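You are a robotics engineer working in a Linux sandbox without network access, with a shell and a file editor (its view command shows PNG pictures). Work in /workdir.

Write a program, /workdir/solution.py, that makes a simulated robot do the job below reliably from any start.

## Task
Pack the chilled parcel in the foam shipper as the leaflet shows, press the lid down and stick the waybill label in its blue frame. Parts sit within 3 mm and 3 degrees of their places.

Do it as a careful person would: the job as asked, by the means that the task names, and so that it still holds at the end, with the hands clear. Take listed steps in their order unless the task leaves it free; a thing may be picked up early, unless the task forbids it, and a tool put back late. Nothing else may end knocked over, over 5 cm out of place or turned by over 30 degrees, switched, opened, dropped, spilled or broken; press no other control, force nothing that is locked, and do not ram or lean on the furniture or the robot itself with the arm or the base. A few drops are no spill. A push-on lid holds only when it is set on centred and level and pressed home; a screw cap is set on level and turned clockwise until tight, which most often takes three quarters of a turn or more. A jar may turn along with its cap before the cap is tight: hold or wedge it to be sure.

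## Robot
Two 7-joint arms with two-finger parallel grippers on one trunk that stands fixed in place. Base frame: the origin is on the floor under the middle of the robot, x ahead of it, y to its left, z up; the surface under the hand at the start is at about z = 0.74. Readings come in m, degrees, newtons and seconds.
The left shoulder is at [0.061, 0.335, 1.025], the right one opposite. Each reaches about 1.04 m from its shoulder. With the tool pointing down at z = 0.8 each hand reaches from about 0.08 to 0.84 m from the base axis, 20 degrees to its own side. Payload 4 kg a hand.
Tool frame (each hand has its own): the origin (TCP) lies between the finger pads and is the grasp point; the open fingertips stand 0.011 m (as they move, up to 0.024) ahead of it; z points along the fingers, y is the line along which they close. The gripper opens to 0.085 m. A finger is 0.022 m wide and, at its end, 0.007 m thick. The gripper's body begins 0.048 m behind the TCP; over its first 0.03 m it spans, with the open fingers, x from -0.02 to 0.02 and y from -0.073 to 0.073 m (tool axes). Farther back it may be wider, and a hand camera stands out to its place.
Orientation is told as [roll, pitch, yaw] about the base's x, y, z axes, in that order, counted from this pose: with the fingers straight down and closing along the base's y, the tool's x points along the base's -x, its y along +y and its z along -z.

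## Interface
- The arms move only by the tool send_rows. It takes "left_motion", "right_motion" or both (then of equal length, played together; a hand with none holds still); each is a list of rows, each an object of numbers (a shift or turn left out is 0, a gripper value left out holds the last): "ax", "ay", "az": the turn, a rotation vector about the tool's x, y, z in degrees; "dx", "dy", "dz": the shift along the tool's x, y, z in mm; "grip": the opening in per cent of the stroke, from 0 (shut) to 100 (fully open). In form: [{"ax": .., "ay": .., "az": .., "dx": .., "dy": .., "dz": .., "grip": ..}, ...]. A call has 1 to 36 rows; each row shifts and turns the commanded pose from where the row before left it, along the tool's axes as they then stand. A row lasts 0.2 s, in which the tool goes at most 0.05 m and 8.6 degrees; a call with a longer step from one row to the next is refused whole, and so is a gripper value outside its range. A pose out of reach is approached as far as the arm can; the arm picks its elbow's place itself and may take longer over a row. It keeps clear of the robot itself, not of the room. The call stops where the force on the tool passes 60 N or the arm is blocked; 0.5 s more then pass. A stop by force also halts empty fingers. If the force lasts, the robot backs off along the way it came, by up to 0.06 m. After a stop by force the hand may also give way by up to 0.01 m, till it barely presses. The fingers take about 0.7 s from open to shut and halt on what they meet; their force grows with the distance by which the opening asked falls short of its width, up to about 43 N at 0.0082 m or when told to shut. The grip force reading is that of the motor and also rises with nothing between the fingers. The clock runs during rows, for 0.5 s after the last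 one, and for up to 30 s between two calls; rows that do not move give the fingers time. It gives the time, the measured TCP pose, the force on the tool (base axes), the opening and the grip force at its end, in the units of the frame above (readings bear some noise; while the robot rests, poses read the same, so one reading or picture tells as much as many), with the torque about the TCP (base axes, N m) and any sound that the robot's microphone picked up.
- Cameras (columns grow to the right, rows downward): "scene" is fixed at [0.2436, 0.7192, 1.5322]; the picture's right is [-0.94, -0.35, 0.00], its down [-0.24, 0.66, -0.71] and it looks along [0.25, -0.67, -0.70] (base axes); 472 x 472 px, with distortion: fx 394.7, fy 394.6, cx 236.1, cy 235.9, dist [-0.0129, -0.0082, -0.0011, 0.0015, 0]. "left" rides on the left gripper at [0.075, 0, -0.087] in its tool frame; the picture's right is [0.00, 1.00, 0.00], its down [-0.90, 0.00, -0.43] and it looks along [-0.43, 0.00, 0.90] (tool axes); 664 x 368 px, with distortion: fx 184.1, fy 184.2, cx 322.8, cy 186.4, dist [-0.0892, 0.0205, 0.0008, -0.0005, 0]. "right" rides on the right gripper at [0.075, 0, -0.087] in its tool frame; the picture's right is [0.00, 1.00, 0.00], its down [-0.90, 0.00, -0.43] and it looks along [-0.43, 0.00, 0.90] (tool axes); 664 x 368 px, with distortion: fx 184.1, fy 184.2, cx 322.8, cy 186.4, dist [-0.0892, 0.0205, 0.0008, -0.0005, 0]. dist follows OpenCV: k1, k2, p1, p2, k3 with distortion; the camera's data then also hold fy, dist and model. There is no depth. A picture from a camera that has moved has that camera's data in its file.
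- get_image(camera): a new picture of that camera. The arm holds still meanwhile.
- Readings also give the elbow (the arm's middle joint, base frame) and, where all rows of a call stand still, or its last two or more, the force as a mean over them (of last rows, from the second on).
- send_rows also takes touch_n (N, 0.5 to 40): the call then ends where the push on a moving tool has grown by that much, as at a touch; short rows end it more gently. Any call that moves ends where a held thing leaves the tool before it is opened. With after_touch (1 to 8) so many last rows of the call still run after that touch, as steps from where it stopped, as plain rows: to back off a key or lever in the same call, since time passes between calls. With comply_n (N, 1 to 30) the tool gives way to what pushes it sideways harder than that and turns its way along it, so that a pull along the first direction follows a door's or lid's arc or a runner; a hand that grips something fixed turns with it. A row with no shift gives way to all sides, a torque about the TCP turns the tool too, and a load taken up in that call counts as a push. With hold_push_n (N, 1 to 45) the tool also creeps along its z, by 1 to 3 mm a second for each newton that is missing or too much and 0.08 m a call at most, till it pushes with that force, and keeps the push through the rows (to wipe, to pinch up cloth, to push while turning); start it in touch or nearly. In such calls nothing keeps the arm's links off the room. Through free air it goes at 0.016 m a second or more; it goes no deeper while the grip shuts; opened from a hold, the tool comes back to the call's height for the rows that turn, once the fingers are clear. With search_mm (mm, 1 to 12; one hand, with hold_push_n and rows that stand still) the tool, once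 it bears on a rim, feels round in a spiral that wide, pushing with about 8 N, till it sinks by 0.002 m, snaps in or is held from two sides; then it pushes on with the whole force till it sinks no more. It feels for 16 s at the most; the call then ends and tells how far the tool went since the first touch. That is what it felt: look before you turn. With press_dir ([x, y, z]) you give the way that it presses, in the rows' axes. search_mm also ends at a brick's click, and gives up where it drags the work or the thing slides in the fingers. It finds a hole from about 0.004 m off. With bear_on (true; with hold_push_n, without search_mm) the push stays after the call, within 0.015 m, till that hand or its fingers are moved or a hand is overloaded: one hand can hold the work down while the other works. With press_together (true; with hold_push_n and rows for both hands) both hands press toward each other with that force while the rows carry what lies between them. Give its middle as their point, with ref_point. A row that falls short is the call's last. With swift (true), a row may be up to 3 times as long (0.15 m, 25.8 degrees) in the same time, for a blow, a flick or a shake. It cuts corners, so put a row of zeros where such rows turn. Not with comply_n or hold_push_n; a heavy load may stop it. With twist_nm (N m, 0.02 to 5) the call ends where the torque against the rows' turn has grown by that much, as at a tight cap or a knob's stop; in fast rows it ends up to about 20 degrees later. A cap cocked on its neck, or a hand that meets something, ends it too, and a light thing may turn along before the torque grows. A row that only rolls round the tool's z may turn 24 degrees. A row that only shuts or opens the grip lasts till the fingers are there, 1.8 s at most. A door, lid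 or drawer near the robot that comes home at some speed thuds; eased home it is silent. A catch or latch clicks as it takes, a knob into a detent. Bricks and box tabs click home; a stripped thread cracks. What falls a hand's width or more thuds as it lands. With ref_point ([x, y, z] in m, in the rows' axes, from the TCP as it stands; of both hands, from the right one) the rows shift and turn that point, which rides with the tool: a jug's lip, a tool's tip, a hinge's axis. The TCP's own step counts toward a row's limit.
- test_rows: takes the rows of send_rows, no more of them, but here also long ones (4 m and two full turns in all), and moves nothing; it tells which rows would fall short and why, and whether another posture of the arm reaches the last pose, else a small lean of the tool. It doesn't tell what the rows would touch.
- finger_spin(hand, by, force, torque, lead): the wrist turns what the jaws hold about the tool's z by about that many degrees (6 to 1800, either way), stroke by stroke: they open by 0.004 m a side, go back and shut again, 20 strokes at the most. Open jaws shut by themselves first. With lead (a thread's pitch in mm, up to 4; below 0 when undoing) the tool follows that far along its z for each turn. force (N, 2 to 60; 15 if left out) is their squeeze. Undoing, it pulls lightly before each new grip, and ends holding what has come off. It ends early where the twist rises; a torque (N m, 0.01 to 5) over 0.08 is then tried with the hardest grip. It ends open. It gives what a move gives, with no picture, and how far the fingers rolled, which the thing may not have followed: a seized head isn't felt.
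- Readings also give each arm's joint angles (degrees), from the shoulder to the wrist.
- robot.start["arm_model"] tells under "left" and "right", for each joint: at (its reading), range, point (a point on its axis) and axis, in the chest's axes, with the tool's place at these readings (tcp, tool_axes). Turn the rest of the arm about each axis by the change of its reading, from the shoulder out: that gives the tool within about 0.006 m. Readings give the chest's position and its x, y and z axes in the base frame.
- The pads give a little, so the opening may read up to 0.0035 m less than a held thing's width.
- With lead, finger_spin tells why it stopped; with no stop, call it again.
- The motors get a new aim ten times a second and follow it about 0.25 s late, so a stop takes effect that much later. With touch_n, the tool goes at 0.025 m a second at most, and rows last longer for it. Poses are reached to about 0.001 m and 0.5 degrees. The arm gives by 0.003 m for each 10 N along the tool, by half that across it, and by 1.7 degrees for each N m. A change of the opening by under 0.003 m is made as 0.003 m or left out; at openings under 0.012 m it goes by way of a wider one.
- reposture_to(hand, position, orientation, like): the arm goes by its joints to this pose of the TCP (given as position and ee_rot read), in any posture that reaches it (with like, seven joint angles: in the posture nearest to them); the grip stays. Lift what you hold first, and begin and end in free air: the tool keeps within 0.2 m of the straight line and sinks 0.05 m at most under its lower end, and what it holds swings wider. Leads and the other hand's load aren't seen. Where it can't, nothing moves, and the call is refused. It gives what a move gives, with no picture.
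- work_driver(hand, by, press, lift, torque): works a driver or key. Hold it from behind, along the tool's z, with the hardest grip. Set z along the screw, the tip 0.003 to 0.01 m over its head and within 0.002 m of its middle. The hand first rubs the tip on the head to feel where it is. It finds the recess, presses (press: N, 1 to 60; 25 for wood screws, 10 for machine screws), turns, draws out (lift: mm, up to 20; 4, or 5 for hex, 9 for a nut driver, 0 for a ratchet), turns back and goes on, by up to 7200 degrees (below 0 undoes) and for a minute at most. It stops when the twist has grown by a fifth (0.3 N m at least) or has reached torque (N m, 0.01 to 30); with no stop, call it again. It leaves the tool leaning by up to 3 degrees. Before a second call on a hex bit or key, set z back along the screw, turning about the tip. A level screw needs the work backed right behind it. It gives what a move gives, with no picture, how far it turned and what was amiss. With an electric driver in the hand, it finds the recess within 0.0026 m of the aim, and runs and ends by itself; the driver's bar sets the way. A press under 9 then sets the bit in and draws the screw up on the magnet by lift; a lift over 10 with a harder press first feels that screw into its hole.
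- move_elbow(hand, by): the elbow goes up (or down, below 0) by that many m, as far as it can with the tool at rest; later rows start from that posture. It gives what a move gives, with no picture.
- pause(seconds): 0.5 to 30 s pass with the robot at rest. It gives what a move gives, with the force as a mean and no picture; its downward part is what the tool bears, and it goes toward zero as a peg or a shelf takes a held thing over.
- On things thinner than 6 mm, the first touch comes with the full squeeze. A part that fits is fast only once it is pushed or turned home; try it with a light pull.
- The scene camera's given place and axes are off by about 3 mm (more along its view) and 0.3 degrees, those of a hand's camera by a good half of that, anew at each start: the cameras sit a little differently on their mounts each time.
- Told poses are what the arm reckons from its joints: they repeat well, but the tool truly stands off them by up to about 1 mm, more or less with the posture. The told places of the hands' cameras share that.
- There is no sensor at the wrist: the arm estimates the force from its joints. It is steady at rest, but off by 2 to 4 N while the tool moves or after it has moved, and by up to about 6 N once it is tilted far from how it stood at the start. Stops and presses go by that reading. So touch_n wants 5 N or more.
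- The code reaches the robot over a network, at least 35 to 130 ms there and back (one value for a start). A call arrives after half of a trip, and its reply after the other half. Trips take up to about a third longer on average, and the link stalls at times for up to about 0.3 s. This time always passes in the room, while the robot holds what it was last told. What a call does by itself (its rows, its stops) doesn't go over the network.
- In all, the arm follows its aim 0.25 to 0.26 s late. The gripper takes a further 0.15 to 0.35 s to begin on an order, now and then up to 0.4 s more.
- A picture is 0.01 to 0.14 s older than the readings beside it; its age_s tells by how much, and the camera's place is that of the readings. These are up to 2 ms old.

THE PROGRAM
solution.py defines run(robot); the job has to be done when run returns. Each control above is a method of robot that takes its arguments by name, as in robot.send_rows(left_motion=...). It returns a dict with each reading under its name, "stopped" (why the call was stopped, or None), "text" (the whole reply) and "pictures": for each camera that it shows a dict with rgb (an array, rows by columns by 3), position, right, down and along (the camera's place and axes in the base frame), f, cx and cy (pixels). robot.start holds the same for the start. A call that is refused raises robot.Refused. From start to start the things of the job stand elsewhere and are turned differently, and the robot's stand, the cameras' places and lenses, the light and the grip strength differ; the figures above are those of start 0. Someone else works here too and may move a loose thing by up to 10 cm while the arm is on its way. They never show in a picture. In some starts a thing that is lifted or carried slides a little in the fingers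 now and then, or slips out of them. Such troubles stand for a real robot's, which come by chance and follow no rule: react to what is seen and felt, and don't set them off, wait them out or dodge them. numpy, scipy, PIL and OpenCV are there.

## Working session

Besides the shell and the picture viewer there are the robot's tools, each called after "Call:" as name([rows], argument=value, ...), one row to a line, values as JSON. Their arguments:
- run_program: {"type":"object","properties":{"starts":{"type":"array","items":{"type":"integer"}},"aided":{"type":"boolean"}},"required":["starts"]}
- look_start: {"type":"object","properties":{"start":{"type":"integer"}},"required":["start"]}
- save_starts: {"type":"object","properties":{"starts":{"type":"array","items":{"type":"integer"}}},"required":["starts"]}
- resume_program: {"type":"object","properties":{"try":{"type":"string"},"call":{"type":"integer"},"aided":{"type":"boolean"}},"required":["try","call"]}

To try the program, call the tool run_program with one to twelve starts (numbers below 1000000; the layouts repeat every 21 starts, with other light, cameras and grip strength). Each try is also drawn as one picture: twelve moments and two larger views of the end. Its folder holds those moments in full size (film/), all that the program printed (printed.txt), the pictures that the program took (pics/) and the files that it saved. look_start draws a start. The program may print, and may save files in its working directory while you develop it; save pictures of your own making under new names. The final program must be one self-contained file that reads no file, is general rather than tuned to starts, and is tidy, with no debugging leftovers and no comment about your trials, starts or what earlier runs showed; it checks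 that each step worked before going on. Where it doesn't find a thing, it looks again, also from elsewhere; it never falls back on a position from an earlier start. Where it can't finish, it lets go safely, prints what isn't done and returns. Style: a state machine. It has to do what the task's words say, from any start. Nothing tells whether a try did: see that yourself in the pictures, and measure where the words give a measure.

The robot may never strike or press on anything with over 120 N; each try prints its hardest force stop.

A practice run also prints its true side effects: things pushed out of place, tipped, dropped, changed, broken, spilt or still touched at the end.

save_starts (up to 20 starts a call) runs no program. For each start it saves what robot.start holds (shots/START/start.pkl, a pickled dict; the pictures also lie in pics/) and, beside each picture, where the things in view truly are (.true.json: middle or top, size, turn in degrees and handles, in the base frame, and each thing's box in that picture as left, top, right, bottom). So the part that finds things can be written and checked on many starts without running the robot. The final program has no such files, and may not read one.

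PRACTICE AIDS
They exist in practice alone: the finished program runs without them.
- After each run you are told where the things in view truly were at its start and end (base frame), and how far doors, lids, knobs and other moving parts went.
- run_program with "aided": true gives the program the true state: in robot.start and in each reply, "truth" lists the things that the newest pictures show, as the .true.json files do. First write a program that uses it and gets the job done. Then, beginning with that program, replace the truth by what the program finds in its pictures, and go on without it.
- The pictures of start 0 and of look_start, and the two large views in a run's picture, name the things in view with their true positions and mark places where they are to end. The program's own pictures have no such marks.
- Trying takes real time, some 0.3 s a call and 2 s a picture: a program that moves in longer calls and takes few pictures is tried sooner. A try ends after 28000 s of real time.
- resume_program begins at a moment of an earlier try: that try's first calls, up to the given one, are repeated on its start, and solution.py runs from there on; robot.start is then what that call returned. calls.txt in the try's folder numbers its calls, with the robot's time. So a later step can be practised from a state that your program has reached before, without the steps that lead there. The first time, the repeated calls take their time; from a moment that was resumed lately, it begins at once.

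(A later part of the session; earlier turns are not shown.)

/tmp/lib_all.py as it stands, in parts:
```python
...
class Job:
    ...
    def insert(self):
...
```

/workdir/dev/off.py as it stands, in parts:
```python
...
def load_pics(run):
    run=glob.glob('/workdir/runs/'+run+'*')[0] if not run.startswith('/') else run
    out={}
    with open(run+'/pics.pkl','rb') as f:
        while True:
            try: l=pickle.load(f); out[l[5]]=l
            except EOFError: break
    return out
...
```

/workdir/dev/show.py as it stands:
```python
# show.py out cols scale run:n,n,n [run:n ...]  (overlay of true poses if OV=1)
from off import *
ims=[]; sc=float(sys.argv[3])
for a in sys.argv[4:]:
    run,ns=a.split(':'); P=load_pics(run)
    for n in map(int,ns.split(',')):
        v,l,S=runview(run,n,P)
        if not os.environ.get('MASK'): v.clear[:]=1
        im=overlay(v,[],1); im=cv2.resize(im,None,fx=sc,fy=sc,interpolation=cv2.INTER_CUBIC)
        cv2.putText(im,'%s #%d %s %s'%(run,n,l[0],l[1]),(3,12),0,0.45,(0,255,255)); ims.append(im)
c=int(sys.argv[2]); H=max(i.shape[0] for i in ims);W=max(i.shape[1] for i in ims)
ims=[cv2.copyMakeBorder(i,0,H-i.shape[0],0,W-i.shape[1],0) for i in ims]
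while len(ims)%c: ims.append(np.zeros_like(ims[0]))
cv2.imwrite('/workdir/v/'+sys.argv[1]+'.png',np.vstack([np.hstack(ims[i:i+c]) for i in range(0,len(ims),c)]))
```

View /workdir/v/a.png

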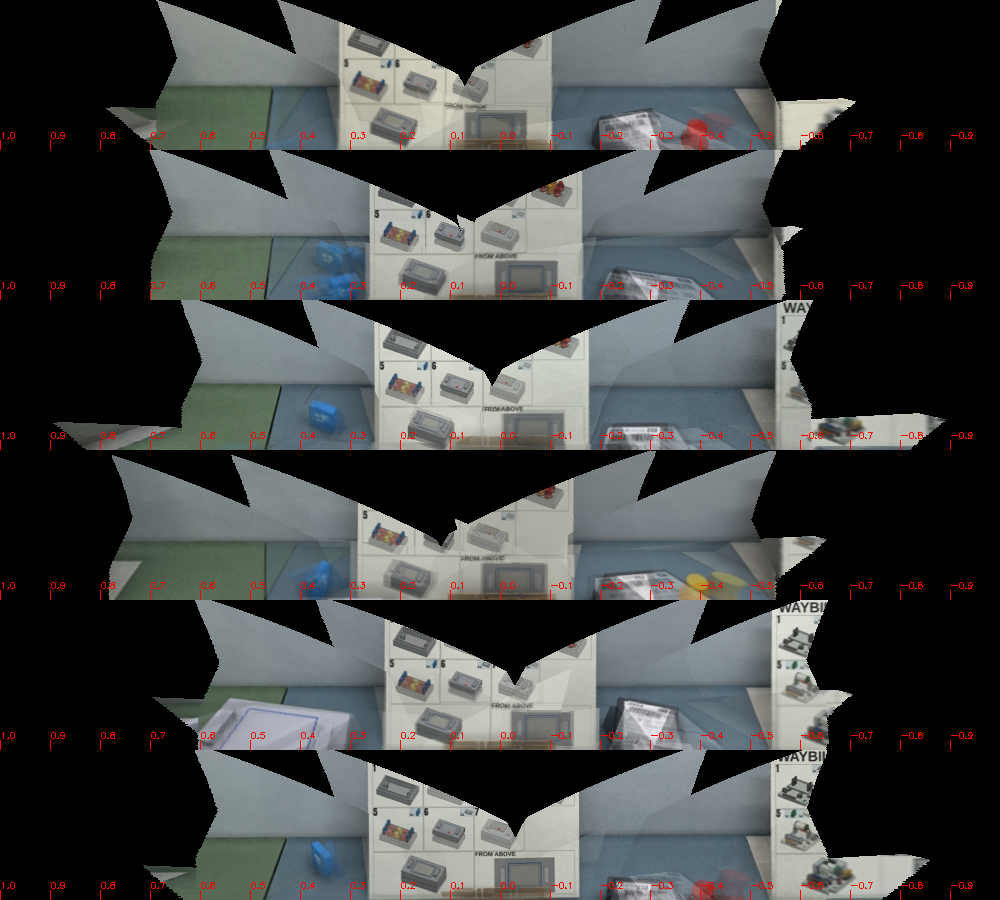

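```bash
cd /workdir/dev; cat > /tmp/a.py <<'E'
import sys; sys.path.insert(0,'/workdir/dev')
from off import *
for run,lo,hi in (('025_start33',298,350),('025_start27',520,640)):
  P=load_pics(run)
  for n,l in P.items():
    if lo<n<hi and l[4]:
        print(n,l[0],[(t['name'][5:8],t['centre'],t['yaw'],t['tilt'],t['foot_top_z']) for t in l[4] if t['name'] in('foam lid','foam shipper')])
E
python3 /tmp/a.py | cut -c1-200; python3 show.py a 2 1 025_start33:330,338,339,347
```

```text
299 inspect_lid [('shi', [0.504, 0.023, 0.771], -13.0, 0, [0.74, 0.803]), ('lid', [0.503, 0.023, 0.831], -13.0, 0, [0.794, 0.868])]
312 inspect_lid [('shi', [0.505, 0.023, 0.771], -13.0, 0, [0.74, 0.803]), ('lid', [0.504, 0.024, 0.831], -13.0, 0, [0.794, 0.868])]
317 sight_label [('shi', [0.505, 0.023, 0.771], -13.0, 0, [0.74, 0.803]), ('lid', [0.504, 0.024, 0.831], -13.0, 0, [0.794, 0.868])]
328 lay_label [('shi', [0.505, 0.023, 0.771], -13.0, 0, [0.74, 0.803]), ('lid', [0.504, 0.024, 0.831], -13.0, 0, [0.794, 0.868])]
330 lay_label [('shi', [0.505, 0.023, 0.771], -13.0, 0, [0.74, 0.803]), ('lid', [0.504, 0.024, 0.831], -13.0, 0, [0.794, 0.868])]
331 lay_label [('shi', [0.505, 0.023, 0.771], -13.0, 0, [0.74, 0.803]), ('lid', [0.504, 0.024, 0.831], -13.0, 0, [0.794, 0.868])]
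334 lay_label [('shi', [0.466, 0.031, 0.771], -13.0, 0, [0.74, 0.803]), ('lid', [0.503, 0.024, 0.835], -13.0, 2, [0.792, 0.877])]
335 lay_label [('shi', [0.466, 0.031, 0.771], -13.0, 0, [0.74, 0.803]), ('lid', [0.503, 0.024, 0.835], -13.0, 2, [0.792, 0.877])]
338 lay_label [('shi', [0.466, 0.031, 0.771], -13.0, 0, [0.74, 0.803]), ('lid', [0.496, 0.028, 0.834], -13.0, 8, [0.778, 0.891])]
339 lay_label [('shi', [0.466, 0.031, 0.771], -13.0, 0, [0.74, 0.803]), ('lid', [0.496, 0.028, 0.834], -13.0, 8, [0.777, 0.891])]
342 lay_label [('shi', [0.466, 0.031, 0.771], -13.0, 0, [0.74, 0.803]), ('lid', [0.503, 0.024, 0.833], -13.0, 2, [0.791, 0.875])]
343 lay_label [('shi', [0.466, 0.031, 0.771], -13.0, 0, [0.74, 0.803]), ('lid', [0.503, 0.024, 0.833], -13.0, 2, [0.791, 0.875])]
347 release_label [('shi', [0.466, 0.031, 0.771], -13.0, 0, [0.74, 0.803]), ('lid', [0.503, 0.023, 0.835], -13.0, 2, [0.792, 0.877])]
523 inspect_lid [('shi', [0.62, -0.153, 0.771], -87.0, 0, [0.74, 0.803]), ('lid', [0.62, -0.153, 0.831], -87.0, 0, [0.794, 0.868])]
538 inspect_lid [('shi', [0.621, -0.153, 0.771], -87.0, 0, [0.74, 0.803]), ('lid', [0.621, -0.154, 0.831], -87.0, 0, [0.794, 0.868])]
541 sight_label [('shi', [0.621, -0.153, 0.771], -87.0, 0, [0.74, 0.803]), ('lid', [0.621, -0.154, 0.831], -87.0, 0, [0.794, 0.868])]
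553 lay_label [('shi', [0.621, -0.153, 0.771], -87.0, 0, [0.74, 0.803]), ('lid', [0.621, -0.154, 0.831], -87.0, 0, [0.794, 0.868])]
555 lay_label [('shi', [0.621, -0.153, 0.771], -87.0, 0, [0.74, 0.803]), ('lid', [0.621, -0.154, 0.831], -87.0, 0, [0.794, 0.868])]
556 lay_label [('shi', [0.621, -0.153, 0.771], -87.0, 0, [0.74, 0.803]), ('lid', [0.621, -0.154, 0.831], -87.0, 0, [0.794, 0.868])]
559 lay_label [('shi', [0.621, -0.153, 0.771], -87.0, 0, [0.74, 0.803]), ('lid', [0.621, -0.154, 0.831], -87.0, 0, [0.794, 0.868])]
560 lay_label [('shi', [0.621, -0.153, 0.771], -87.0, 0, [0.74, 0.803]), ('lid', [0.621, -0.154, 0.831], -87.0, 0, [0.794, 0.868])]
563 lay_label [('shi', [0.621, -0.153, 0.771], -87.0, 0, [0.74, 0.803]), ('lid', [0.621, -0.154, 0.831], -87.0, 0, [0.794, 0.868])]
564 lay_label [('shi', [0.621, -0.153, 0.771], -87.0, 0, [0.74, 0.803]), ('lid', [0.621, -0.154, 0.831], -87.0, 0, [0.794, 0.868])]
568 release_label [('shi', [0.621, -0.153, 0.771], -87.0, 0, [0.74, 0.803]), ('lid', [0.621, -0.154, 0.831], -87.0, 0, [0.794, 0.868])]
620 finish [('shi', [0.624, -0.152, 0.771], -87.0, 0, [0.74, 0.803]), ('lid', [0.624, -0.153, 0.831], -87.0, 0, [0.794, 0.868])]
628 pulltest [('shi', [0.624, -0.152, 0.771], -87.0, 0, [0.74, 0.803]), ('lid', [0.625, -0.153, 0.859], -87.0, 0, [0.821, 0.896])]
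629 pulltest [('shi', [0.624, -0.152, 0.771], -87.0, 0, [0.74, 0.803]), ('lid', [0.625, -0.153, 0.859], -87.0, 0, [0.821, 0.896])]
```

View /workdir/v/a.png

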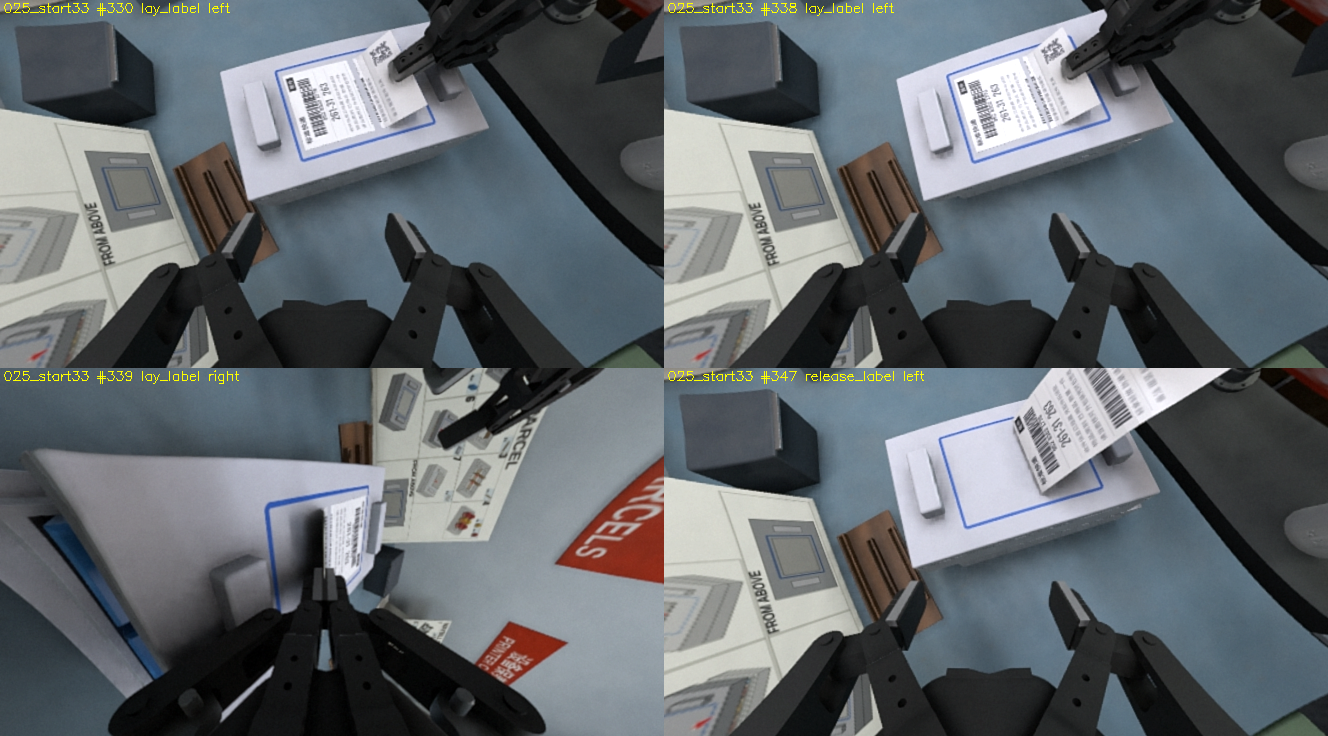

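```bash
cd /workdir && wc -l src/*.py && cat src/p00_head.py src/p05_const.py src/p10_geom.py src/p20_kin.py src/p25_hand.py
```

```text
   11 src/p00_head.py
   12 src/p05_const.py
   87 src/p10_geom.py
   73 src/p20_kin.py
   40 src/p25_hand.py
  101 src/p30_view.py
  195 src/p35_fit.py
  125 src/p40_kinds.py
   73 src/p45_room.py
  190 src/p50_arm.py
  133 src/p60_plan.py
   94 src/p65_label.py
  467 src/p70_job.py
 1601 total
"""Pack the chilled parcel: dividers, bottles, ice bricks, lid and waybill label."""
import functools
import itertools

import cv2
import numpy as np
from scipy import ndimage, spatial
from scipy.spatial.transform import Rotation

UP = np.array([0.0, 0.0, 1.0])
HANDS, SIDES = ("left", "right"), (-1, 1)
# Sizes in metres. A thing's origin is the middle of its underside, its x its long level axis.
TABLE = 0.740
SHIPPER_HALF = (0.1365, 0.078)          # outside of the shipper and of the lid
CAVITY_HALF = (0.119, 0.0605)
CROSS_WALL = 0.093                      # the walls between the bottles' bay and the brick pockets
FLOOR, WALL_TOP, LEDGE, LIP, CAPS = 0.015, 0.042, 0.054, 0.063, 0.093
LID_TOP, HANDLE_TOP = 0.0555, 0.074
HANDLE_AT, HANDLE_HALF = 0.101, (0.011, 0.035)
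FRAME_HALF, FRAME_LINE = (0.0745, 0.0555), 0.004
LABEL_HALF, LABEL_LEVEL = (0.065, 0.046), 0.0755
RACK_HALF, RACK_TOP, RACK_SLOTS = (0.099, 0.058), 0.005, (-0.026, 0.012, 0.050)
FULL_OPENING = 0.085


# ---------------------------------------------------------------- geometry

def unit(v):
    v = np.asarray(v, float)
    return v / np.linalg.norm(v, axis=-1, keepdims=True)


def turn(axis, degrees):
    """Rotation matrix of a turn about an axis."""
    return Rotation.from_rotvec(unit(axis) * degrees, degrees=True).as_matrix()


def turn_vector(R):
    """Rotation vector of a matrix, in degrees."""
    return Rotation.from_matrix(R).as_rotvec(degrees=True)


def heading(degrees):
    return np.array([np.cos(np.radians(degrees)), np.sin(np.radians(degrees)), 0.0])


def bearing(v):
    return float(np.degrees(np.arctan2(v[1], v[0])))


def wrap(degrees, period=360.0):
    return (degrees + period / 2) % period - period / 2


class Pose:
    """A rigid frame: its origin p and its axes, the columns of R."""

    def __init__(self, p=(0, 0, 0), R=None):
        self.p = np.array(p, float)
        self.R = np.eye(3) if R is None else np.array(R, float)

    @staticmethod
    def flat(x, y, z, yaw):
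        return Pose((x, y, z), turn(UP, yaw))

    def __matmul__(self, other):
        return Pose(self.p + self.R @ other.p, self.R @ other.R)

    def inv(self):
        return Pose(-self.R.T @ self.p, self.R.T)

    def at(self, points):
        """Own coordinates to outer ones."""
        return np.asarray(points, float) @ self.R.T + self.p

    def local(self, points):
        """Outer coordinates to own ones."""
        return (np.asarray(points, float) - self.p) @ self.R

    def moved(self, shift):
        return Pose(self.p + shift, self.R)

    def raised(self, height):
        return self.moved(UP * height)

    def at_height(self, z):
        return self.raised(z - self.p[2])

    def nudged(self, step):
        """Shifted by step[:3] and turned by step[3:] (radians) about its origin, in outer axes."""
        return Pose(self.p + step[:3], Rotation.from_rotvec(step[3:6]).as_matrix() @ self.R)

    def angle_to(self, other):
        return float(np.linalg.norm(turn_vector(self.R.T @ other.R)))

    @property
    def yaw(self):
        return bearing(self.R[:, 0])

    @property
    def tilt(self):
        return float(np.degrees(np.arccos(np.clip(self.R[2, 2], -1, 1))))


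def hand_axes(camera_side, pitch=0.0, lean=0.0):
    """Tool axes: fingers down with the camera toward the bearing camera_side, then swung toward the
    camera's side by pitch (about the closing line) and toward the tool's y by lean."""
    x = heading(camera_side)
    R = np.column_stack([x, np.cross(-UP, x), -UP])
    return R @ turn((0, 1, 0), pitch) @ turn((-1, 0, 0), lean)


# ---------------------------------------------------------------- arm kinematics

def spin_z(a):
    c, s, o = np.cos(a), np.sin(a), np.zeros_like(a)
    return np.stack([c, -s, o, s, c, o, o, o, o + 1], -1).reshape(a.shape + (3, 3))


def spin_y(a):
    c, s, o = np.cos(a), np.sin(a), np.zeros_like(a)
    return np.stack([c, o, s, o, o + 1, o, -s, o, c], -1).reshape(a.shape + (3, 3))


class Kinematics:
    """A shoulder-elbow-wrist model of one arm, taken from the arm model that the robot tells."""

    SWIVELS = np.radians(np.arange(-80.0, 81.0, 8.0))

    def __init__(self, model, chest):
        self.model, self.chest = model, chest
        self.limits = np.array(model["range"], float)
        tool, points, axes = self.forward(np.zeros(7))
        self.shoulder = np.array([points[0][0], points[0][1], points[1][2]])
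        self.upper = points[3][2] - points[1][2]
        self.fore = points[5][2] - points[3][2]
        self.hand = tool.p[2] - points[5][2]
        self.signs = np.sign(axes[:, 1] + axes[:, 2])
        self.flange = tool.R
        self.outward = np.sign(self.shoulder[1])

    def forward(self, q):
        """The tool's pose, and each joint's point and axis, at these joint angles."""
        m, link, points, axes = self.model, self.chest, [], []
        for point, axis, zero, angle in zip(m["point"], m["axis"], m["at"], q):
            points.append(link.at(point))
            axes.append(link.R @ unit(axis))
            R = turn(axis, angle - zero)
            link = link @ Pose(np.array(point) - R @ point, R)
        return link @ Pose(m["tcp"], np.array(m["tool_axes"]).T), np.array(points), np.array(axes)

    def wrist(self, pose):
        """Where the wrist is for a tool pose, counted from the shoulder."""
        return pose.p - self.hand * pose.R[:, 2] - self.shoulder

    def posture(self, pose, longest=0.722):
        """The easiest joint angles for a pose and their cost, or (None, inf) if it is out of reach."""
        wrist = self.wrist(pose)
        d = np.linalg.norm(wrist)
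        if not 0.275 < d < longest:
            return None, np.inf
        n = wrist / d
        top = unit(UP - n * n[2])
        side = np.cross(top, n) * self.outward
        along = (d * d + self.upper ** 2 - self.fore ** 2) / (2 * d)
        swivel = self.SWIVELS[:, None]
        elbow = n * along + np.sqrt(self.upper ** 2 - along ** 2) * (top * np.cos(swivel) + side * np.sin(swivel))
        a1, a2 = np.arctan2(elbow[:, 1], elbow[:, 0]), np.arccos(elbow[:, 2] / self.upper)
        R = spin_z(a1) @ spin_y(a2)
        fore = np.einsum("nji,nj->ni", R, (wrist - elbow) / self.fore)
        a3, a4 = np.arctan2(fore[:, 1], fore[:, 0]), np.arccos(np.clip(fore[:, 2], -1, 1))
        W = (R @ spin_z(a3) @ spin_y(a4)).transpose(0, 2, 1) @ pose.R @ self.flange.T
        a5, a6 = np.arctan2(W[:, 1, 2], W[:, 0, 2]), np.arccos(np.clip(W[:, 2, 2], -1, 1))
        a7 = np.arctan2(W[:, 2, 1], -W[:, 2, 0])
        both = [(a1, a2, a3, a4, a5, a6, a7), (a1, a2, a3, a4, a5 + np.pi, -a6, a7 + np.pi)]
        q = wrap(np.degrees(np.vstack([np.stack(a, 1) for a in both]))) * self.signs
        room = np.minimum(q - self.limits[:, 0], self.limits[:, 1] - q)
        cost = (np.tile((np.degrees(self.SWIVELS) - 12) / 40, 2) ** 2 + (q[:, 4] / 100) ** 4 + (q[:, 6] / 140) ** 4
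                + (np.clip(20 - np.abs(q[:, 5]), 0, None) / 20) ** 2
                + (np.clip(20 - room, 0, None) ** 2).sum(1) / 150 + (max(d - 0.68, 0) / 0.03) ** 2)
        cost[room.min(1) < 5] = np.inf
        best = int(np.argmin(cost))
        return (q[best], float(cost[best])) if np.isfinite(cost[best]) else (None, np.inf)


# ---------------------------------------------------------------- the hand's shape

def box_corners(x, y, z):
    return np.array([(a, b, c) for a in x for b in y for c in z], float)


def circle(radius, z, count=28):
    return np.array([radius * heading(360 * (k + 0.5) / count) + z * UP for k in range(count)])


def tip_ahead(opening):
    """How far the fingertips stand ahead of the TCP: they swing forward as they shut."""
    return np.sqrt(0.05715 ** 2 - (opening / 2 - 0.005) ** 2) - 0.0325


def finger_sections(opening):
    """Cross sections of one finger from its tip back to the palm, each as four corners in tool axes."""
    y, tip = opening / 2, tip_ahead(opening)
    rows = [(tip, y, y + 0.007, 0.011), (tip - 0.019, y, y + 0.010, 0.011), (tip - 0.036, y, y + 0.016, 0.014),
            (tip - 0.050, 0.6 * y, y + 0.030, 0.020), (-0.062, 0.0, 0.054 + 0.45 * y, 0.020),
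            (-0.085, 0.0, 0.054 + 0.45 * y, 0.020)]
    return [box_corners((-x, x), (inner, outer), (z,)) for z, inner, outer, x in rows]


@functools.lru_cache(maxsize=None)
def hand_points(opening):
    """Points over the fingers, palm, wrist and camera in tool axes, for checking the room around them."""
    s = finger_sections(opening)
    finger = np.vstack([a + (b - a) * t for a, b in zip(s, s[1:]) for t in (0, 0.33, 0.67)] + s[-1:])
    finger = np.vstack([finger, finger * [0, 1, 1]])
    return np.vstack([finger, finger * [1, -1, 1]]
                     + [circle(r, -z, 12) for z, r in ((0.085, 0.038), (0.12, 0.044), (0.17, 0.047),
                                                       (0.22, 0.047), (0.27, 0.047), (0.32, 0.05))]
                     + [box_corners((0.058,), (-0.02, 0.02), (-0.092,)),
                        box_corners((0.092,), (-0.02, 0.02), (-0.076,)),
                        box_corners((0.106,), (-0.02, 0.02), (-0.105,)),
                        box_corners((0.085,), (-0.046, 0, 0.046), (-0.150, -0.185)),
                        box_corners((-0.062,), (-0.025, 0.025), (-0.090, -0.135))])
```

```bash
cd /workdir && cat src/p30_view.py src/p35_fit.py src/p40_kinds.py
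```

```text
# ---------------------------------------------------------------- pictures

def ramp(value, low, high):
    return np.clip((value - low) / (high - low), 0, 1)


def excess(a, b):
    return (a - b) / (a + b + 8)


# Picture planes in which edges are looked for, and masks that tell how much a pixel is of a colour.
PLANES = {
    "light": lambda r, g, b: 0.45 * r + 0.4 * g + 0.15 * b,
    "red": lambda r, g, b: r - g,
    "yellow": lambda r, g, b: g - b,
    "blue": lambda r, g, b: b - r,
    "brown": lambda r, g, b: r - b,
    "is white": lambda r, g, b: ramp(np.minimum(r, b), 105, 140),
    "is paper": lambda r, g, b: ramp(cv2.dilate(np.minimum(r, b), np.ones((2, 2))), 125, 175),
    "is red": lambda r, g, b: ramp(excess(r, g), 0.2, 0.3),
    "is yellow": lambda r, g, b: ramp(excess(np.minimum(r, g), b), 0.3, 0.42),
    "is blue": lambda r, g, b: ramp(excess(b, r), 0.21, 0.3),
    "is ink": lambda r, g, b: ramp(b - r - cv2.medianBlur(b - r, 5), 2, 14),
    "is brown": lambda r, g, b: (ramp(excess(r, b), 0.06, 0.14) * ramp(excess(r, g), 0.03, 0.07)
                                 * ramp(excess(r, g), 0.32, 0.24) * ramp(excess(g, b), 0.48, 0.38)),
}
TABLE_COLOUR = np.array([91.0, 108.0, 120.0])


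class View:
    """One picture with its camera. `mount` corrects the camera's told place, in the camera's own axes;
    `gain` evens out its colours; `clear` marks the pixels that show the room."""

    def __init__(self, picture, mount=None, gain=1.0):
        self.rgb = (np.asarray(picture["rgb"]) * gain).astype(np.float32)
        axes = np.column_stack([picture["right"], picture["down"], picture["along"]])
        self.told = Pose(picture["position"], Rotation.from_matrix(axes).as_matrix())
        self.camera = self.told @ (mount or Pose())
        self.focal = np.array([picture["f"], picture.get("fy", picture["f"])])
        self.centre = np.array([picture["cx"], picture["cy"]])
        self.dist = np.asarray(picture.get("dist", np.zeros(5)), float)
        self.clear = np.zeros(self.rgb.shape[:2], np.float32)
        self.clear[2:-2, 2:-2] = 1
        self.planes = {}

    def pixels(self, q):
        """Pixels of points in the camera's axes; those behind it land far outside the picture."""
        ahead = q[..., 2] > 0.01
        xy = np.clip(q[..., :2] / np.where(ahead, q[..., 2], 1.0)[..., None], -5, 5)
        x, y = xy[..., 0], xy[..., 1]
        k1, k2, p1, p2, k3 = self.dist
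        r = x * x + y * y
        g = 1 + r * (k1 + r * (k2 + r * k3))
        bent = np.stack([x * g + 2 * p1 * x * y + p2 * (r + 2 * x * x),
                         y * g + 2 * p2 * x * y + p1 * (r + 2 * y * y)], -1)
        return np.where((ahead & (r < 6))[..., None], bent * self.focal + self.centre, -1000.0)

    def project(self, points):
        return self.pixels(self.camera.local(points))

    def hide(self, points, margin=3):
        """Marks the picture of the convex body round these points as not clear."""
        share = np.linspace(0, 1, 4)[:, None, None, None]
        uv = self.project((points[:, None] * share + points[None] * (1 - share)).reshape(-1, 3))
        uv = uv[uv[:, 0] > -999]
        if len(uv) > 2:
            hull = cv2.convexHull(np.round(uv).astype(np.int32))
            cv2.fillConvexPoly(self.clear, hull, 0)
            cv2.polylines(self.clear, [hull], True, 0, 2 * margin)

    def hide_fingers(self, tool, opening):
        sections = finger_sections(opening)
        for a, b in zip(sections, sections[1:]):
            for side in (1, -1):
                self.hide(tool.at(np.vstack([a, b]) * [1, side, 1]))
        self.hide(tool.at(box_corners((-0.02, 0.02), (-0.02, 0.02), (-0.085, -0.050))))

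    def plane(self, name):
        if name not in self.planes:
            self.planes[name] = np.ascontiguousarray(PLANES[name](*cv2.split(self.rgb)), np.float32)
        return self.planes[name]

    @staticmethod
    def sample(image, uv):
        uv = np.asarray(uv, np.float32)
        if uv.ndim == 3:
            return cv2.remap(image, uv, None, cv2.INTER_LINEAR)
        return cv2.remap(image, uv[None], None, cv2.INTER_LINEAR)[0]

    def sees(self, points):
        return self.sample(self.clear, self.project(points)) > 0.99

    def table_colours(self):
        """The colours of the pixels that look like the bare table."""
        x, y = np.meshgrid(np.arange(0.28, 0.8, 0.012), np.arange(-0.5, 0.45, 0.012))
        points = np.column_stack([x.ravel(), y.ravel(), np.full(x.size, TABLE)])
        colours = self.sample(self.rgb, self.project(points))[self.sees(points)]
        blueness = excess(colours[:, 2], colours[:, 0])
        return colours[(blueness > 0.03) & (blueness < 0.26) & (colours[:, 1] > 1.05 * colours[:, 0])]


# ---------------------------------------------------------------- fitting shapes to pictures

class Edges:
    """Points on a thing's edges, in its own axes, each with the edge's direction and the side on which
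    the picture plane is brighter."""

    def __init__(self, plane, points, along, bright, least=3.0):
        self.plane, self.points, self.along, self.bright, self.least = plane, points, along, bright, least

    def only(self, keep):
        return Edges(self.plane, self.points[keep], self.along[keep], self.bright[keep], self.least)


def rectangle(plane, half, z, bright_inside=True, pitch=0.006, trim=0.004):
    """The edges of a level rectangle."""
    points, along, inward = [], [], []
    for axis in (0, 1):
        run = np.linspace(trim - half[axis], half[axis] - trim, max(3, int(2 * half[axis] / pitch)))
        t, n = np.eye(3)[axis], np.eye(3)[1 - axis]
        for sign in (-1, 1):
            points.append(run[:, None] * t + sign * half[1 - axis] * n + z * UP)
            along.append(np.tile(t, (len(run), 1)))
            inward.append(np.tile(-sign * n, (len(run), 1)))
    return Edges(plane, np.vstack(points), np.vstack(along), np.vstack(inward) * (1 if bright_inside else -1))


def silhouette(plane, pieces, eye, pitch=0.003):
    """The outline, seen from `eye`, of convex pieces that are brighter than what lies behind them."""
    ahead = unit(np.vstack(pieces).mean(0) - eye)
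    across = np.linalg.svd(ahead[None])[2][1:]

    def flat(points):
        return (100 * (points - eye) @ across.T / np.maximum((points - eye) @ ahead, 1e-3)[:, None]).astype(np.float32)

    rings = [piece[cv2.convexHull(flat(piece), returnPoints=False)[:, 0]] for piece in pieces]
    points, along, bright = [], [], []
    for ring, piece in zip(rings, pieces):
        others = [flat(other) for other in rings if other is not ring]
        for a, b in zip(ring, np.roll(ring, -1, 0)):
            count = max(1, round(np.linalg.norm(b - a) / pitch))
            run = a + (b - a) * ((np.arange(count) + 0.5) / count)[:, None]
            for point, (u, v) in zip(run, flat(run).tolist()):
                if all(cv2.pointPolygonTest(other, (u, v), True) < -0.3 for other in others):
                    points.append(point)
                    along.append(b - a)
                    bright.append(piece.mean(0) - point)
    points, along, bright = (np.reshape(v, (-1, 3)) for v in (points, along, bright))
    return Edges(plane, points, unit(along), unit(bright), least=6.0)


class Trace:
    """Where a picture shows a thing's edges: each point's step, looked for within `reach` pixels across it."""

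    def __init__(self, view, edges, pose, reach):
        self.view, self.looked = view, 0
        self.points, self.uv, self.normal = np.zeros((0, 3)), np.zeros((0, 2)), np.zeros((0, 2))
        if len(edges.points):
            edges = edges.only(view.sees(pose.at(edges.points)))
        if len(edges.points):
            self.measure(edges, pose, reach)

    def measure(self, edges, pose, reach):
        view, world = self.view, pose.at(edges.points)
        uv = view.project(world)
        along = unit(view.project(world + 1e-4 * edges.along @ pose.R.T) - uv + 1e-9)
        normal = along[:, ::-1] * [1, -1]
        side = ((view.project(world + 1e-4 * edges.bright @ pose.R.T) - uv) * normal).sum(1)
        normal *= np.where(side < 0, -1, 1)[:, None]
        steps = np.arange(-reach - 1.5, reach + 1.51, 0.5)
        line = uv[:, None] + steps[:, None] * normal[:, None]
        profile = sum(view.sample(view.plane(edges.plane), line + k * along[:, None]) for k in (-0.7, 0, 0.7)) / 3
        slope = (profile[:, 4:] + profile[:, 3:-1] - profile[:, 1:-3] - profile[:, :-4]) / 3
        clear = view.sample(view.clear, line[:, 3:-3]) > 0.99
        steps, rows = steps[3:-3], np.arange(len(uv))
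        peaks = slope[:, 1:-1] * (clear & (slope[:, 1:-1] >= slope[:, :-2]) & (slope[:, 1:-1] > slope[:, 2:]))
        best = np.argmax(peaks * np.exp(-0.5 * (steps / reach) ** 2), 1)
        before, at, after = (slope[rows, best + k] for k in range(3))
        offset = steps[best] + 0.25 * np.clip((after - before) / np.maximum(2 * at - before - after, 1e-6), -1, 1)
        found = peaks[rows, best] > edges.least
        self.looked = len(uv)
        self.points, self.uv, self.normal = edges.points[found], (uv + offset[:, None] * normal)[found], normal[found]

    def misses(self, pose, camera=None):
        seen = self.view.pixels((camera or self.view.camera).local(pose.at(self.points)))
        return ((seen - self.uv) * self.normal).sum(1)


def traces(shape, pose, views, reach):
    found = [Trace(view, edges, pose, reach) for view in views for edges in shape(pose.local(view.camera.p))]
    return [t for t in found if t.looked]


def solve(misses, start, scale, rounds=3):
    """Robust least squares. `misses(x)` is in pixels; x counts in expected spreads, which hold it near 0."""
    x = np.array(start, float)
    for _ in range(rounds):
        r = misses(x)
        J = np.column_stack([(misses(x + 1e-3 * e) - r) / 1e-3 for e in np.eye(len(x))])
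        w = 1 / (1 + (r / scale) ** 2) ** 2
        x -= np.linalg.solve(J.T @ (J * w[:, None]) + np.eye(len(x)), J.T @ (w * r) + x)
    return x


def freedoms(*ways):
    """The ways in which a fit may move a thing: ("shift", direction, metres) or ("turn", axis, degrees)."""
    return np.array([np.r_[unit(v) * size, 0, 0, 0] if way == "shift" else np.r_[0, 0, 0, unit(v) * np.radians(size)]
                     for way, v, size in ways])


ON_LEVEL = freedoms(("shift", (1, 0, 0), 0.01), ("shift", (0, 1, 0), 0.01), ("turn", UP, 8))


class Fit:
    """A shape fitted to pictures: its pose, how many edge points could be seen and the share that agree."""

    def __init__(self, shape, guess, views, free=ON_LEVEL, reaches=(5, 3, 2)):
        x, self.pose, found = np.zeros(len(free)), guess, []
        for reach in reaches:
            found = traces(shape, self.pose, views, reach)
            if not found:
                break
            x = solve(lambda x: np.concatenate([t.misses(guess.nudged(x @ free)) for t in found]), x, reach / 2.5)
            self.pose = guess.nudged(x @ free)
        self.seen = sum(t.looked for t in found)
        self.share = sum(int((np.abs(t.misses(self.pose)) < 1.0).sum()) for t in found) / max(self.seen, 1)

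    def good(self, share=0.55, seen=20):
        return self.share >= share and self.seen >= seen


def calibrate(views, shape, guess, mount):
    """Finds a hand camera's mount error from its pictures of a level thing. Gives it and the thing's pose."""
    spread = np.array([0.002, 0.002, 0.002, 0.004, 0.004, 0.004])
    x = np.r_[np.r_[mount.p, np.radians(turn_vector(mount.R))] / spread, np.zeros(3)]

    def unpack(x):
        return Pose().nudged(x[:6] * spread), guess.nudged(x[6:] @ ON_LEVEL)

    def misses(x):
        mount, pose = unpack(x)
        return np.concatenate([np.zeros(0)] + [t.misses(pose, t.view.told @ mount) for t in found])

    for reach in (8, 6, 4, 2, 2):
        mount, pose = unpack(x)
        for view in views:
            view.camera = view.told @ mount
        found = traces(shape, pose, views, reach)
        x = solve(misses, x, reach / 3)
    return unpack(x)


class Layer:
    """A level cut through a thing, for the search: a rounded rectangle with a band that shows the mask's
    colour and a band that doesn't. Bands count from the outline outward."""

    def __init__(self, mask, z, half, radius=0.0, shows=(-1, -0.001), lacks=(0.003, 0.010), centre=0.0):
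        self.mask, self.z, self.half, self.radius = mask, z, np.array(half), radius
        self.shows, self.lacks, self.centre = shows, lacks, centre

    def kernel(self, yaw, cell):
        n = int((np.hypot(*self.half) + abs(self.centre) + 0.014) / cell)
        fine = (np.arange(-3 * n - 1, 3 * n + 2) * cell / 3).astype(np.float32)
        c, s = np.float32(heading(yaw)[:2])
        a = np.abs(fine[:, None] * c + fine * s - np.float32(self.centre)) - np.float32(self.half[0] - self.radius)
        b = np.abs(fine * c - fine[:, None] * s) - np.float32(self.half[1] - self.radius)
        d = np.hypot(np.maximum(a, 0), np.maximum(b, 0)) + np.minimum(np.maximum(a, b), 0) - self.radius
        shows, lacks = ((d > low) & (d < high) for low, high in (self.shows, self.lacks))
        kernel = (shows / shows.sum() - lacks / lacks.sum()).astype(np.float32)
        return 9 * cv2.resize(kernel, (2 * n + 1, 2 * n + 1), interpolation=cv2.INTER_AREA)


def search(layers, yaws, views, area, base, cell, count):
    """The likeliest places of a thing that stands on the level `base` within the area (x0, x1, y0, y1)."""
    rim = max(np.hypot(*layer.half) for layer in layers)
    xs, ys = np.arange(area[0] - rim, area[1] + rim, cell), np.arange(area[2] - rim, area[3] + rim, cell)
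    grid = np.stack(np.meshgrid(xs, ys, [0.0], indexing="ij"), -1)[:, :, 0]
    maps = []
    for layer in layers:
        points = grid + UP * (base + layer.z)
        total, weight = np.zeros(grid.shape[:2], np.float32), np.full(grid.shape[:2], 0.01, np.float32)
        for view in views:
            uv, rays = view.project(points), view.camera.p - points
            w = view.sample(view.clear, uv) * rays[..., 2] / np.linalg.norm(rays, axis=-1) ** 2
            total += w * view.sample(view.plane(layer.mask), uv)
            weight += w
        maps.append(total / weight)
    scores = np.array([sum(cv2.filter2D(level, -1, layer.kernel(yaw, cell), borderType=cv2.BORDER_CONSTANT)
                           for layer, level in zip(layers, maps)) for yaw in yaws]) / len(layers)
    best, which = scores.max(0), scores.argmax(0)
    inside = (grid[..., 0] >= area[0]) & (grid[..., 0] <= area[1]) & (grid[..., 1] >= area[2]) & (grid[..., 1] <= area[3])
    peaks = np.argwhere((best == ndimage.maximum_filter(best, int(0.03 / cell))) & (best > 0.15) & inside)
    peaks = sorted(peaks.tolist(), key=lambda ij: -best[ij[0], ij[1]])[:count]
    return [(Pose.flat(xs[i], ys[j], base, yaws[which[i, j]]), float(best[i, j])) for i, j in peaks]


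# ---------------------------------------------------------------- the things of the job

def slab(half, bottom, top):
    return box_corners((-half[0], half[0]), (-half[1], half[1]), (bottom, top))


def facing(edges, eye, least):
    """Keeps the edges from whose dark side the eye looks, by at least the slope `least`."""
    rays = eye - edges.points
    return edges.only(-(rays * edges.bright).sum(1) > least * rays[:, 2])


class Body:
    """An upright box in a thing's axes, with its upright edges rounded by `radius`."""

    def __init__(self, half, bottom, top, centre=(0, 0), radius=0.0):
        self.centre = np.array([*centre, (bottom + top) / 2])
        self.half, self.radius = np.array([*half, (top - bottom) / 2]), radius
        if radius:
            self.corners = np.vstack([circle(radius, bottom, 12), circle(radius, top, 12)])
        else:
            self.corners = slab(half, bottom, top) + [*centre, 0]

    def distance(self, points):
        q = np.abs(points - self.centre) - self.half + [self.radius, self.radius, 0]
        side = np.hypot(*np.maximum(q[:, :2], 0).T) + np.minimum(q[:, :2].max(1), 0) - self.radius
        return np.hypot(np.maximum(side, 0), np.maximum(q[:, 2], 0)) + np.minimum(np.maximum(side, q[:, 2]), 0)


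class Kind:
    """What a kind of thing measures and looks like. `shape(eye)` gives the edges to fit, `layers` the cuts
    to search with, `period` the turn after which it looks the same (None: any)."""

    def __init__(self, name, bodies, shape, layers=(), period=180, base=TABLE):
        self.name, self.bodies, self.shape = name, bodies, shape
        self.layers, self.period, self.base = layers, period, base
        self.corners = np.vstack([body.corners for body in bodies])
        self.size = np.hypot(*self.corners[:, :2].T).max()
        self.height = self.corners[:, 2].max()

    def spot(self, views, area, count, base=None):
        """Rough poses of such things in the area, each with a score."""
        large = self.size > 0.05
        yaws = np.arange(0, self.period, 4 if large else 10) if self.period else [0.0]
        return search(self.layers, yaws, views, area, base or self.base, 0.004 if large else 0.003, count)

    def find(self, views, area, count=1, guesses=(), base=None):
        """Up to `count` fits of such things standing in the area, the best first."""
        fits = [(Fit(self.shape, pose, views, reaches=(8, 4, 2, 2)), 0.6) for pose in guesses]
        for pose, score in self.spot(views, area, count + 3, base):
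            # A single picture places a thing poorly along the line of sight.
            sight = unit((pose.p - views[0].camera.p) * [1, 1, 0])
            fits += [(Fit(self.shape, pose.moved(sight * shift), views, reaches=(8, 4, 2, 2)), score)
                     for shift in ((0, -0.012, 0.012) if len(views) == 1 else (0,))]
        found = []
        for fit, _ in sorted(fits, key=lambda pair: -pair[0].share - pair[1]):
            if fit.good(0.45) and all(np.linalg.norm(fit.pose.p - other.pose.p) > 0.025 for other in found):
                found.append(fit)
        return found[:count]


SHIPPER_OUTSIDE = rectangle("light", SHIPPER_HALF, LEDGE)
SHIPPER_INSIDE = rectangle("light", CAVITY_HALF, LIP, bright_inside=False)
LABEL_EDGES = rectangle("light", LABEL_HALF, 0.0, pitch=0.004)
RACK_EDGES = rectangle("brown", RACK_HALF, RACK_TOP)
BOTTLE_PIECES = [np.vstack([circle(0.0175, 0.078), circle(0.0175, 0.058)]),
                 np.vstack([circle(0.017, 0.058), circle(0.026, 0.045), circle(0.026, 0.034)])]


def shipper_shape(eye):
    return [facing(SHIPPER_OUTSIDE, eye, -1.0), facing(SHIPPER_INSIDE, eye, 0.15)]


def rack_shape(eye):
    return [facing(RACK_EDGES, eye, -0.3)]


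def bottle_kind(name, colour):
    bodies = [Body((r, r), bottom, top, radius=r)
              for r, bottom, top in ((0.026, 0, 0.047), (0.0215, 0.047, 0.053), (0.0175, 0.053, 0.078))]
    layers = [Layer("is " + colour, z, (r, r), r) for z, r in ((0.077, 0.0175), (0.042, 0.026))]
    return Kind(name, bodies, lambda eye: [silhouette(colour, BOTTLE_PIECES, eye)], layers, None)


def divider_kind(name, length):
    half = (length / 2, 0.0015)
    top = rectangle("brown", half, 0.044, pitch=0.004, trim=0.001)
    return Kind(name, [Body(half, 0, 0.044)], lambda eye: [top])


def lid_kind(width):
    """The lid, squeezed to this share of its width."""
    half, frame, handle = (np.multiply(half, (1, width)) for half in (SHIPPER_HALF, FRAME_HALF, HANDLE_HALF))
    line = np.multiply(FRAME_LINE / 2, (1, width))
    edges = [rectangle("light", half, LID_TOP), rectangle("blue", frame + line, LID_TOP, trim=0.007),
             rectangle("blue", frame - line, LID_TOP, bright_inside=False, trim=0.007)]
    bodies = [Body(half, 0, LID_TOP)] + [Body(handle, LID_TOP, HANDLE_TOP, (s * HANDLE_AT, 0)) for s in SIDES]
    return Kind("lid", bodies, lambda eye: edges,
                [Layer("is white", LID_TOP, half, shows=(-0.03, -0.002)),
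                 Layer("is ink", LID_TOP, frame, shows=(-0.002, 0.002), lacks=(0.006, 0.012))])


WALL = 0.0175 / 2
SHIPPER = Kind("shipper",
               [Body(SHIPPER_HALF, 0, FLOOR)]
               + [Body((SHIPPER_HALF[0], WALL), 0, LIP, (0, s * (CAVITY_HALF[1] + WALL))) for s in SIDES]
               + [Body((WALL, SHIPPER_HALF[1]), 0, LIP, (s * (CAVITY_HALF[0] + WALL), 0)) for s in SIDES]
               + [Body((0.0035, CAVITY_HALF[1]), 0, WALL_TOP, (s * CROSS_WALL, 0)) for s in SIDES],
               shipper_shape,
               [Layer("is white", LEDGE, SHIPPER_HALF, shows=(-0.015, -0.002)),
                Layer("is white", LIP, CAVITY_HALF, shows=(0.001, 0.008), lacks=(-0.010, -0.002))])
LID, SQUEEZED_LID = lid_kind(1.0), lid_kind(0.6)
LABEL = Kind("waybill label", [Body(LABEL_HALF, 0, 0.0005)], lambda eye: [LABEL_EDGES],
             [Layer("is paper", 0.0, LABEL_HALF, shows=(-0.012, -0.001))], base=TABLE + LABEL_LEVEL)
RACK = Kind("divider rack", [Body(RACK_HALF, 0, 0.013)], rack_shape,
            [Layer("is brown", RACK_TOP, RACK_HALF, shows=(-0.03, -0.002))])
CHILLI = bottle_kind("chilli sauce bottle", "red")
HONEY = bottle_kind("honey bottle", "yellow")
BRICK = Kind("ice brick", [Body((0.0275, 0.0095), 0, 0.068)],
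             lambda eye: [silhouette("blue", [slab((0.027, 0.009), 0.0005, 0.0675)], eye)],
             [Layer("is blue", z, (0.0275, 0.0095)) for z in (0.066, 0.035, 0.003)])
LONG_DIVIDER = divider_kind("long divider", 0.179)
SHORT_DIVIDER = divider_kind("short divider", 0.118)
```

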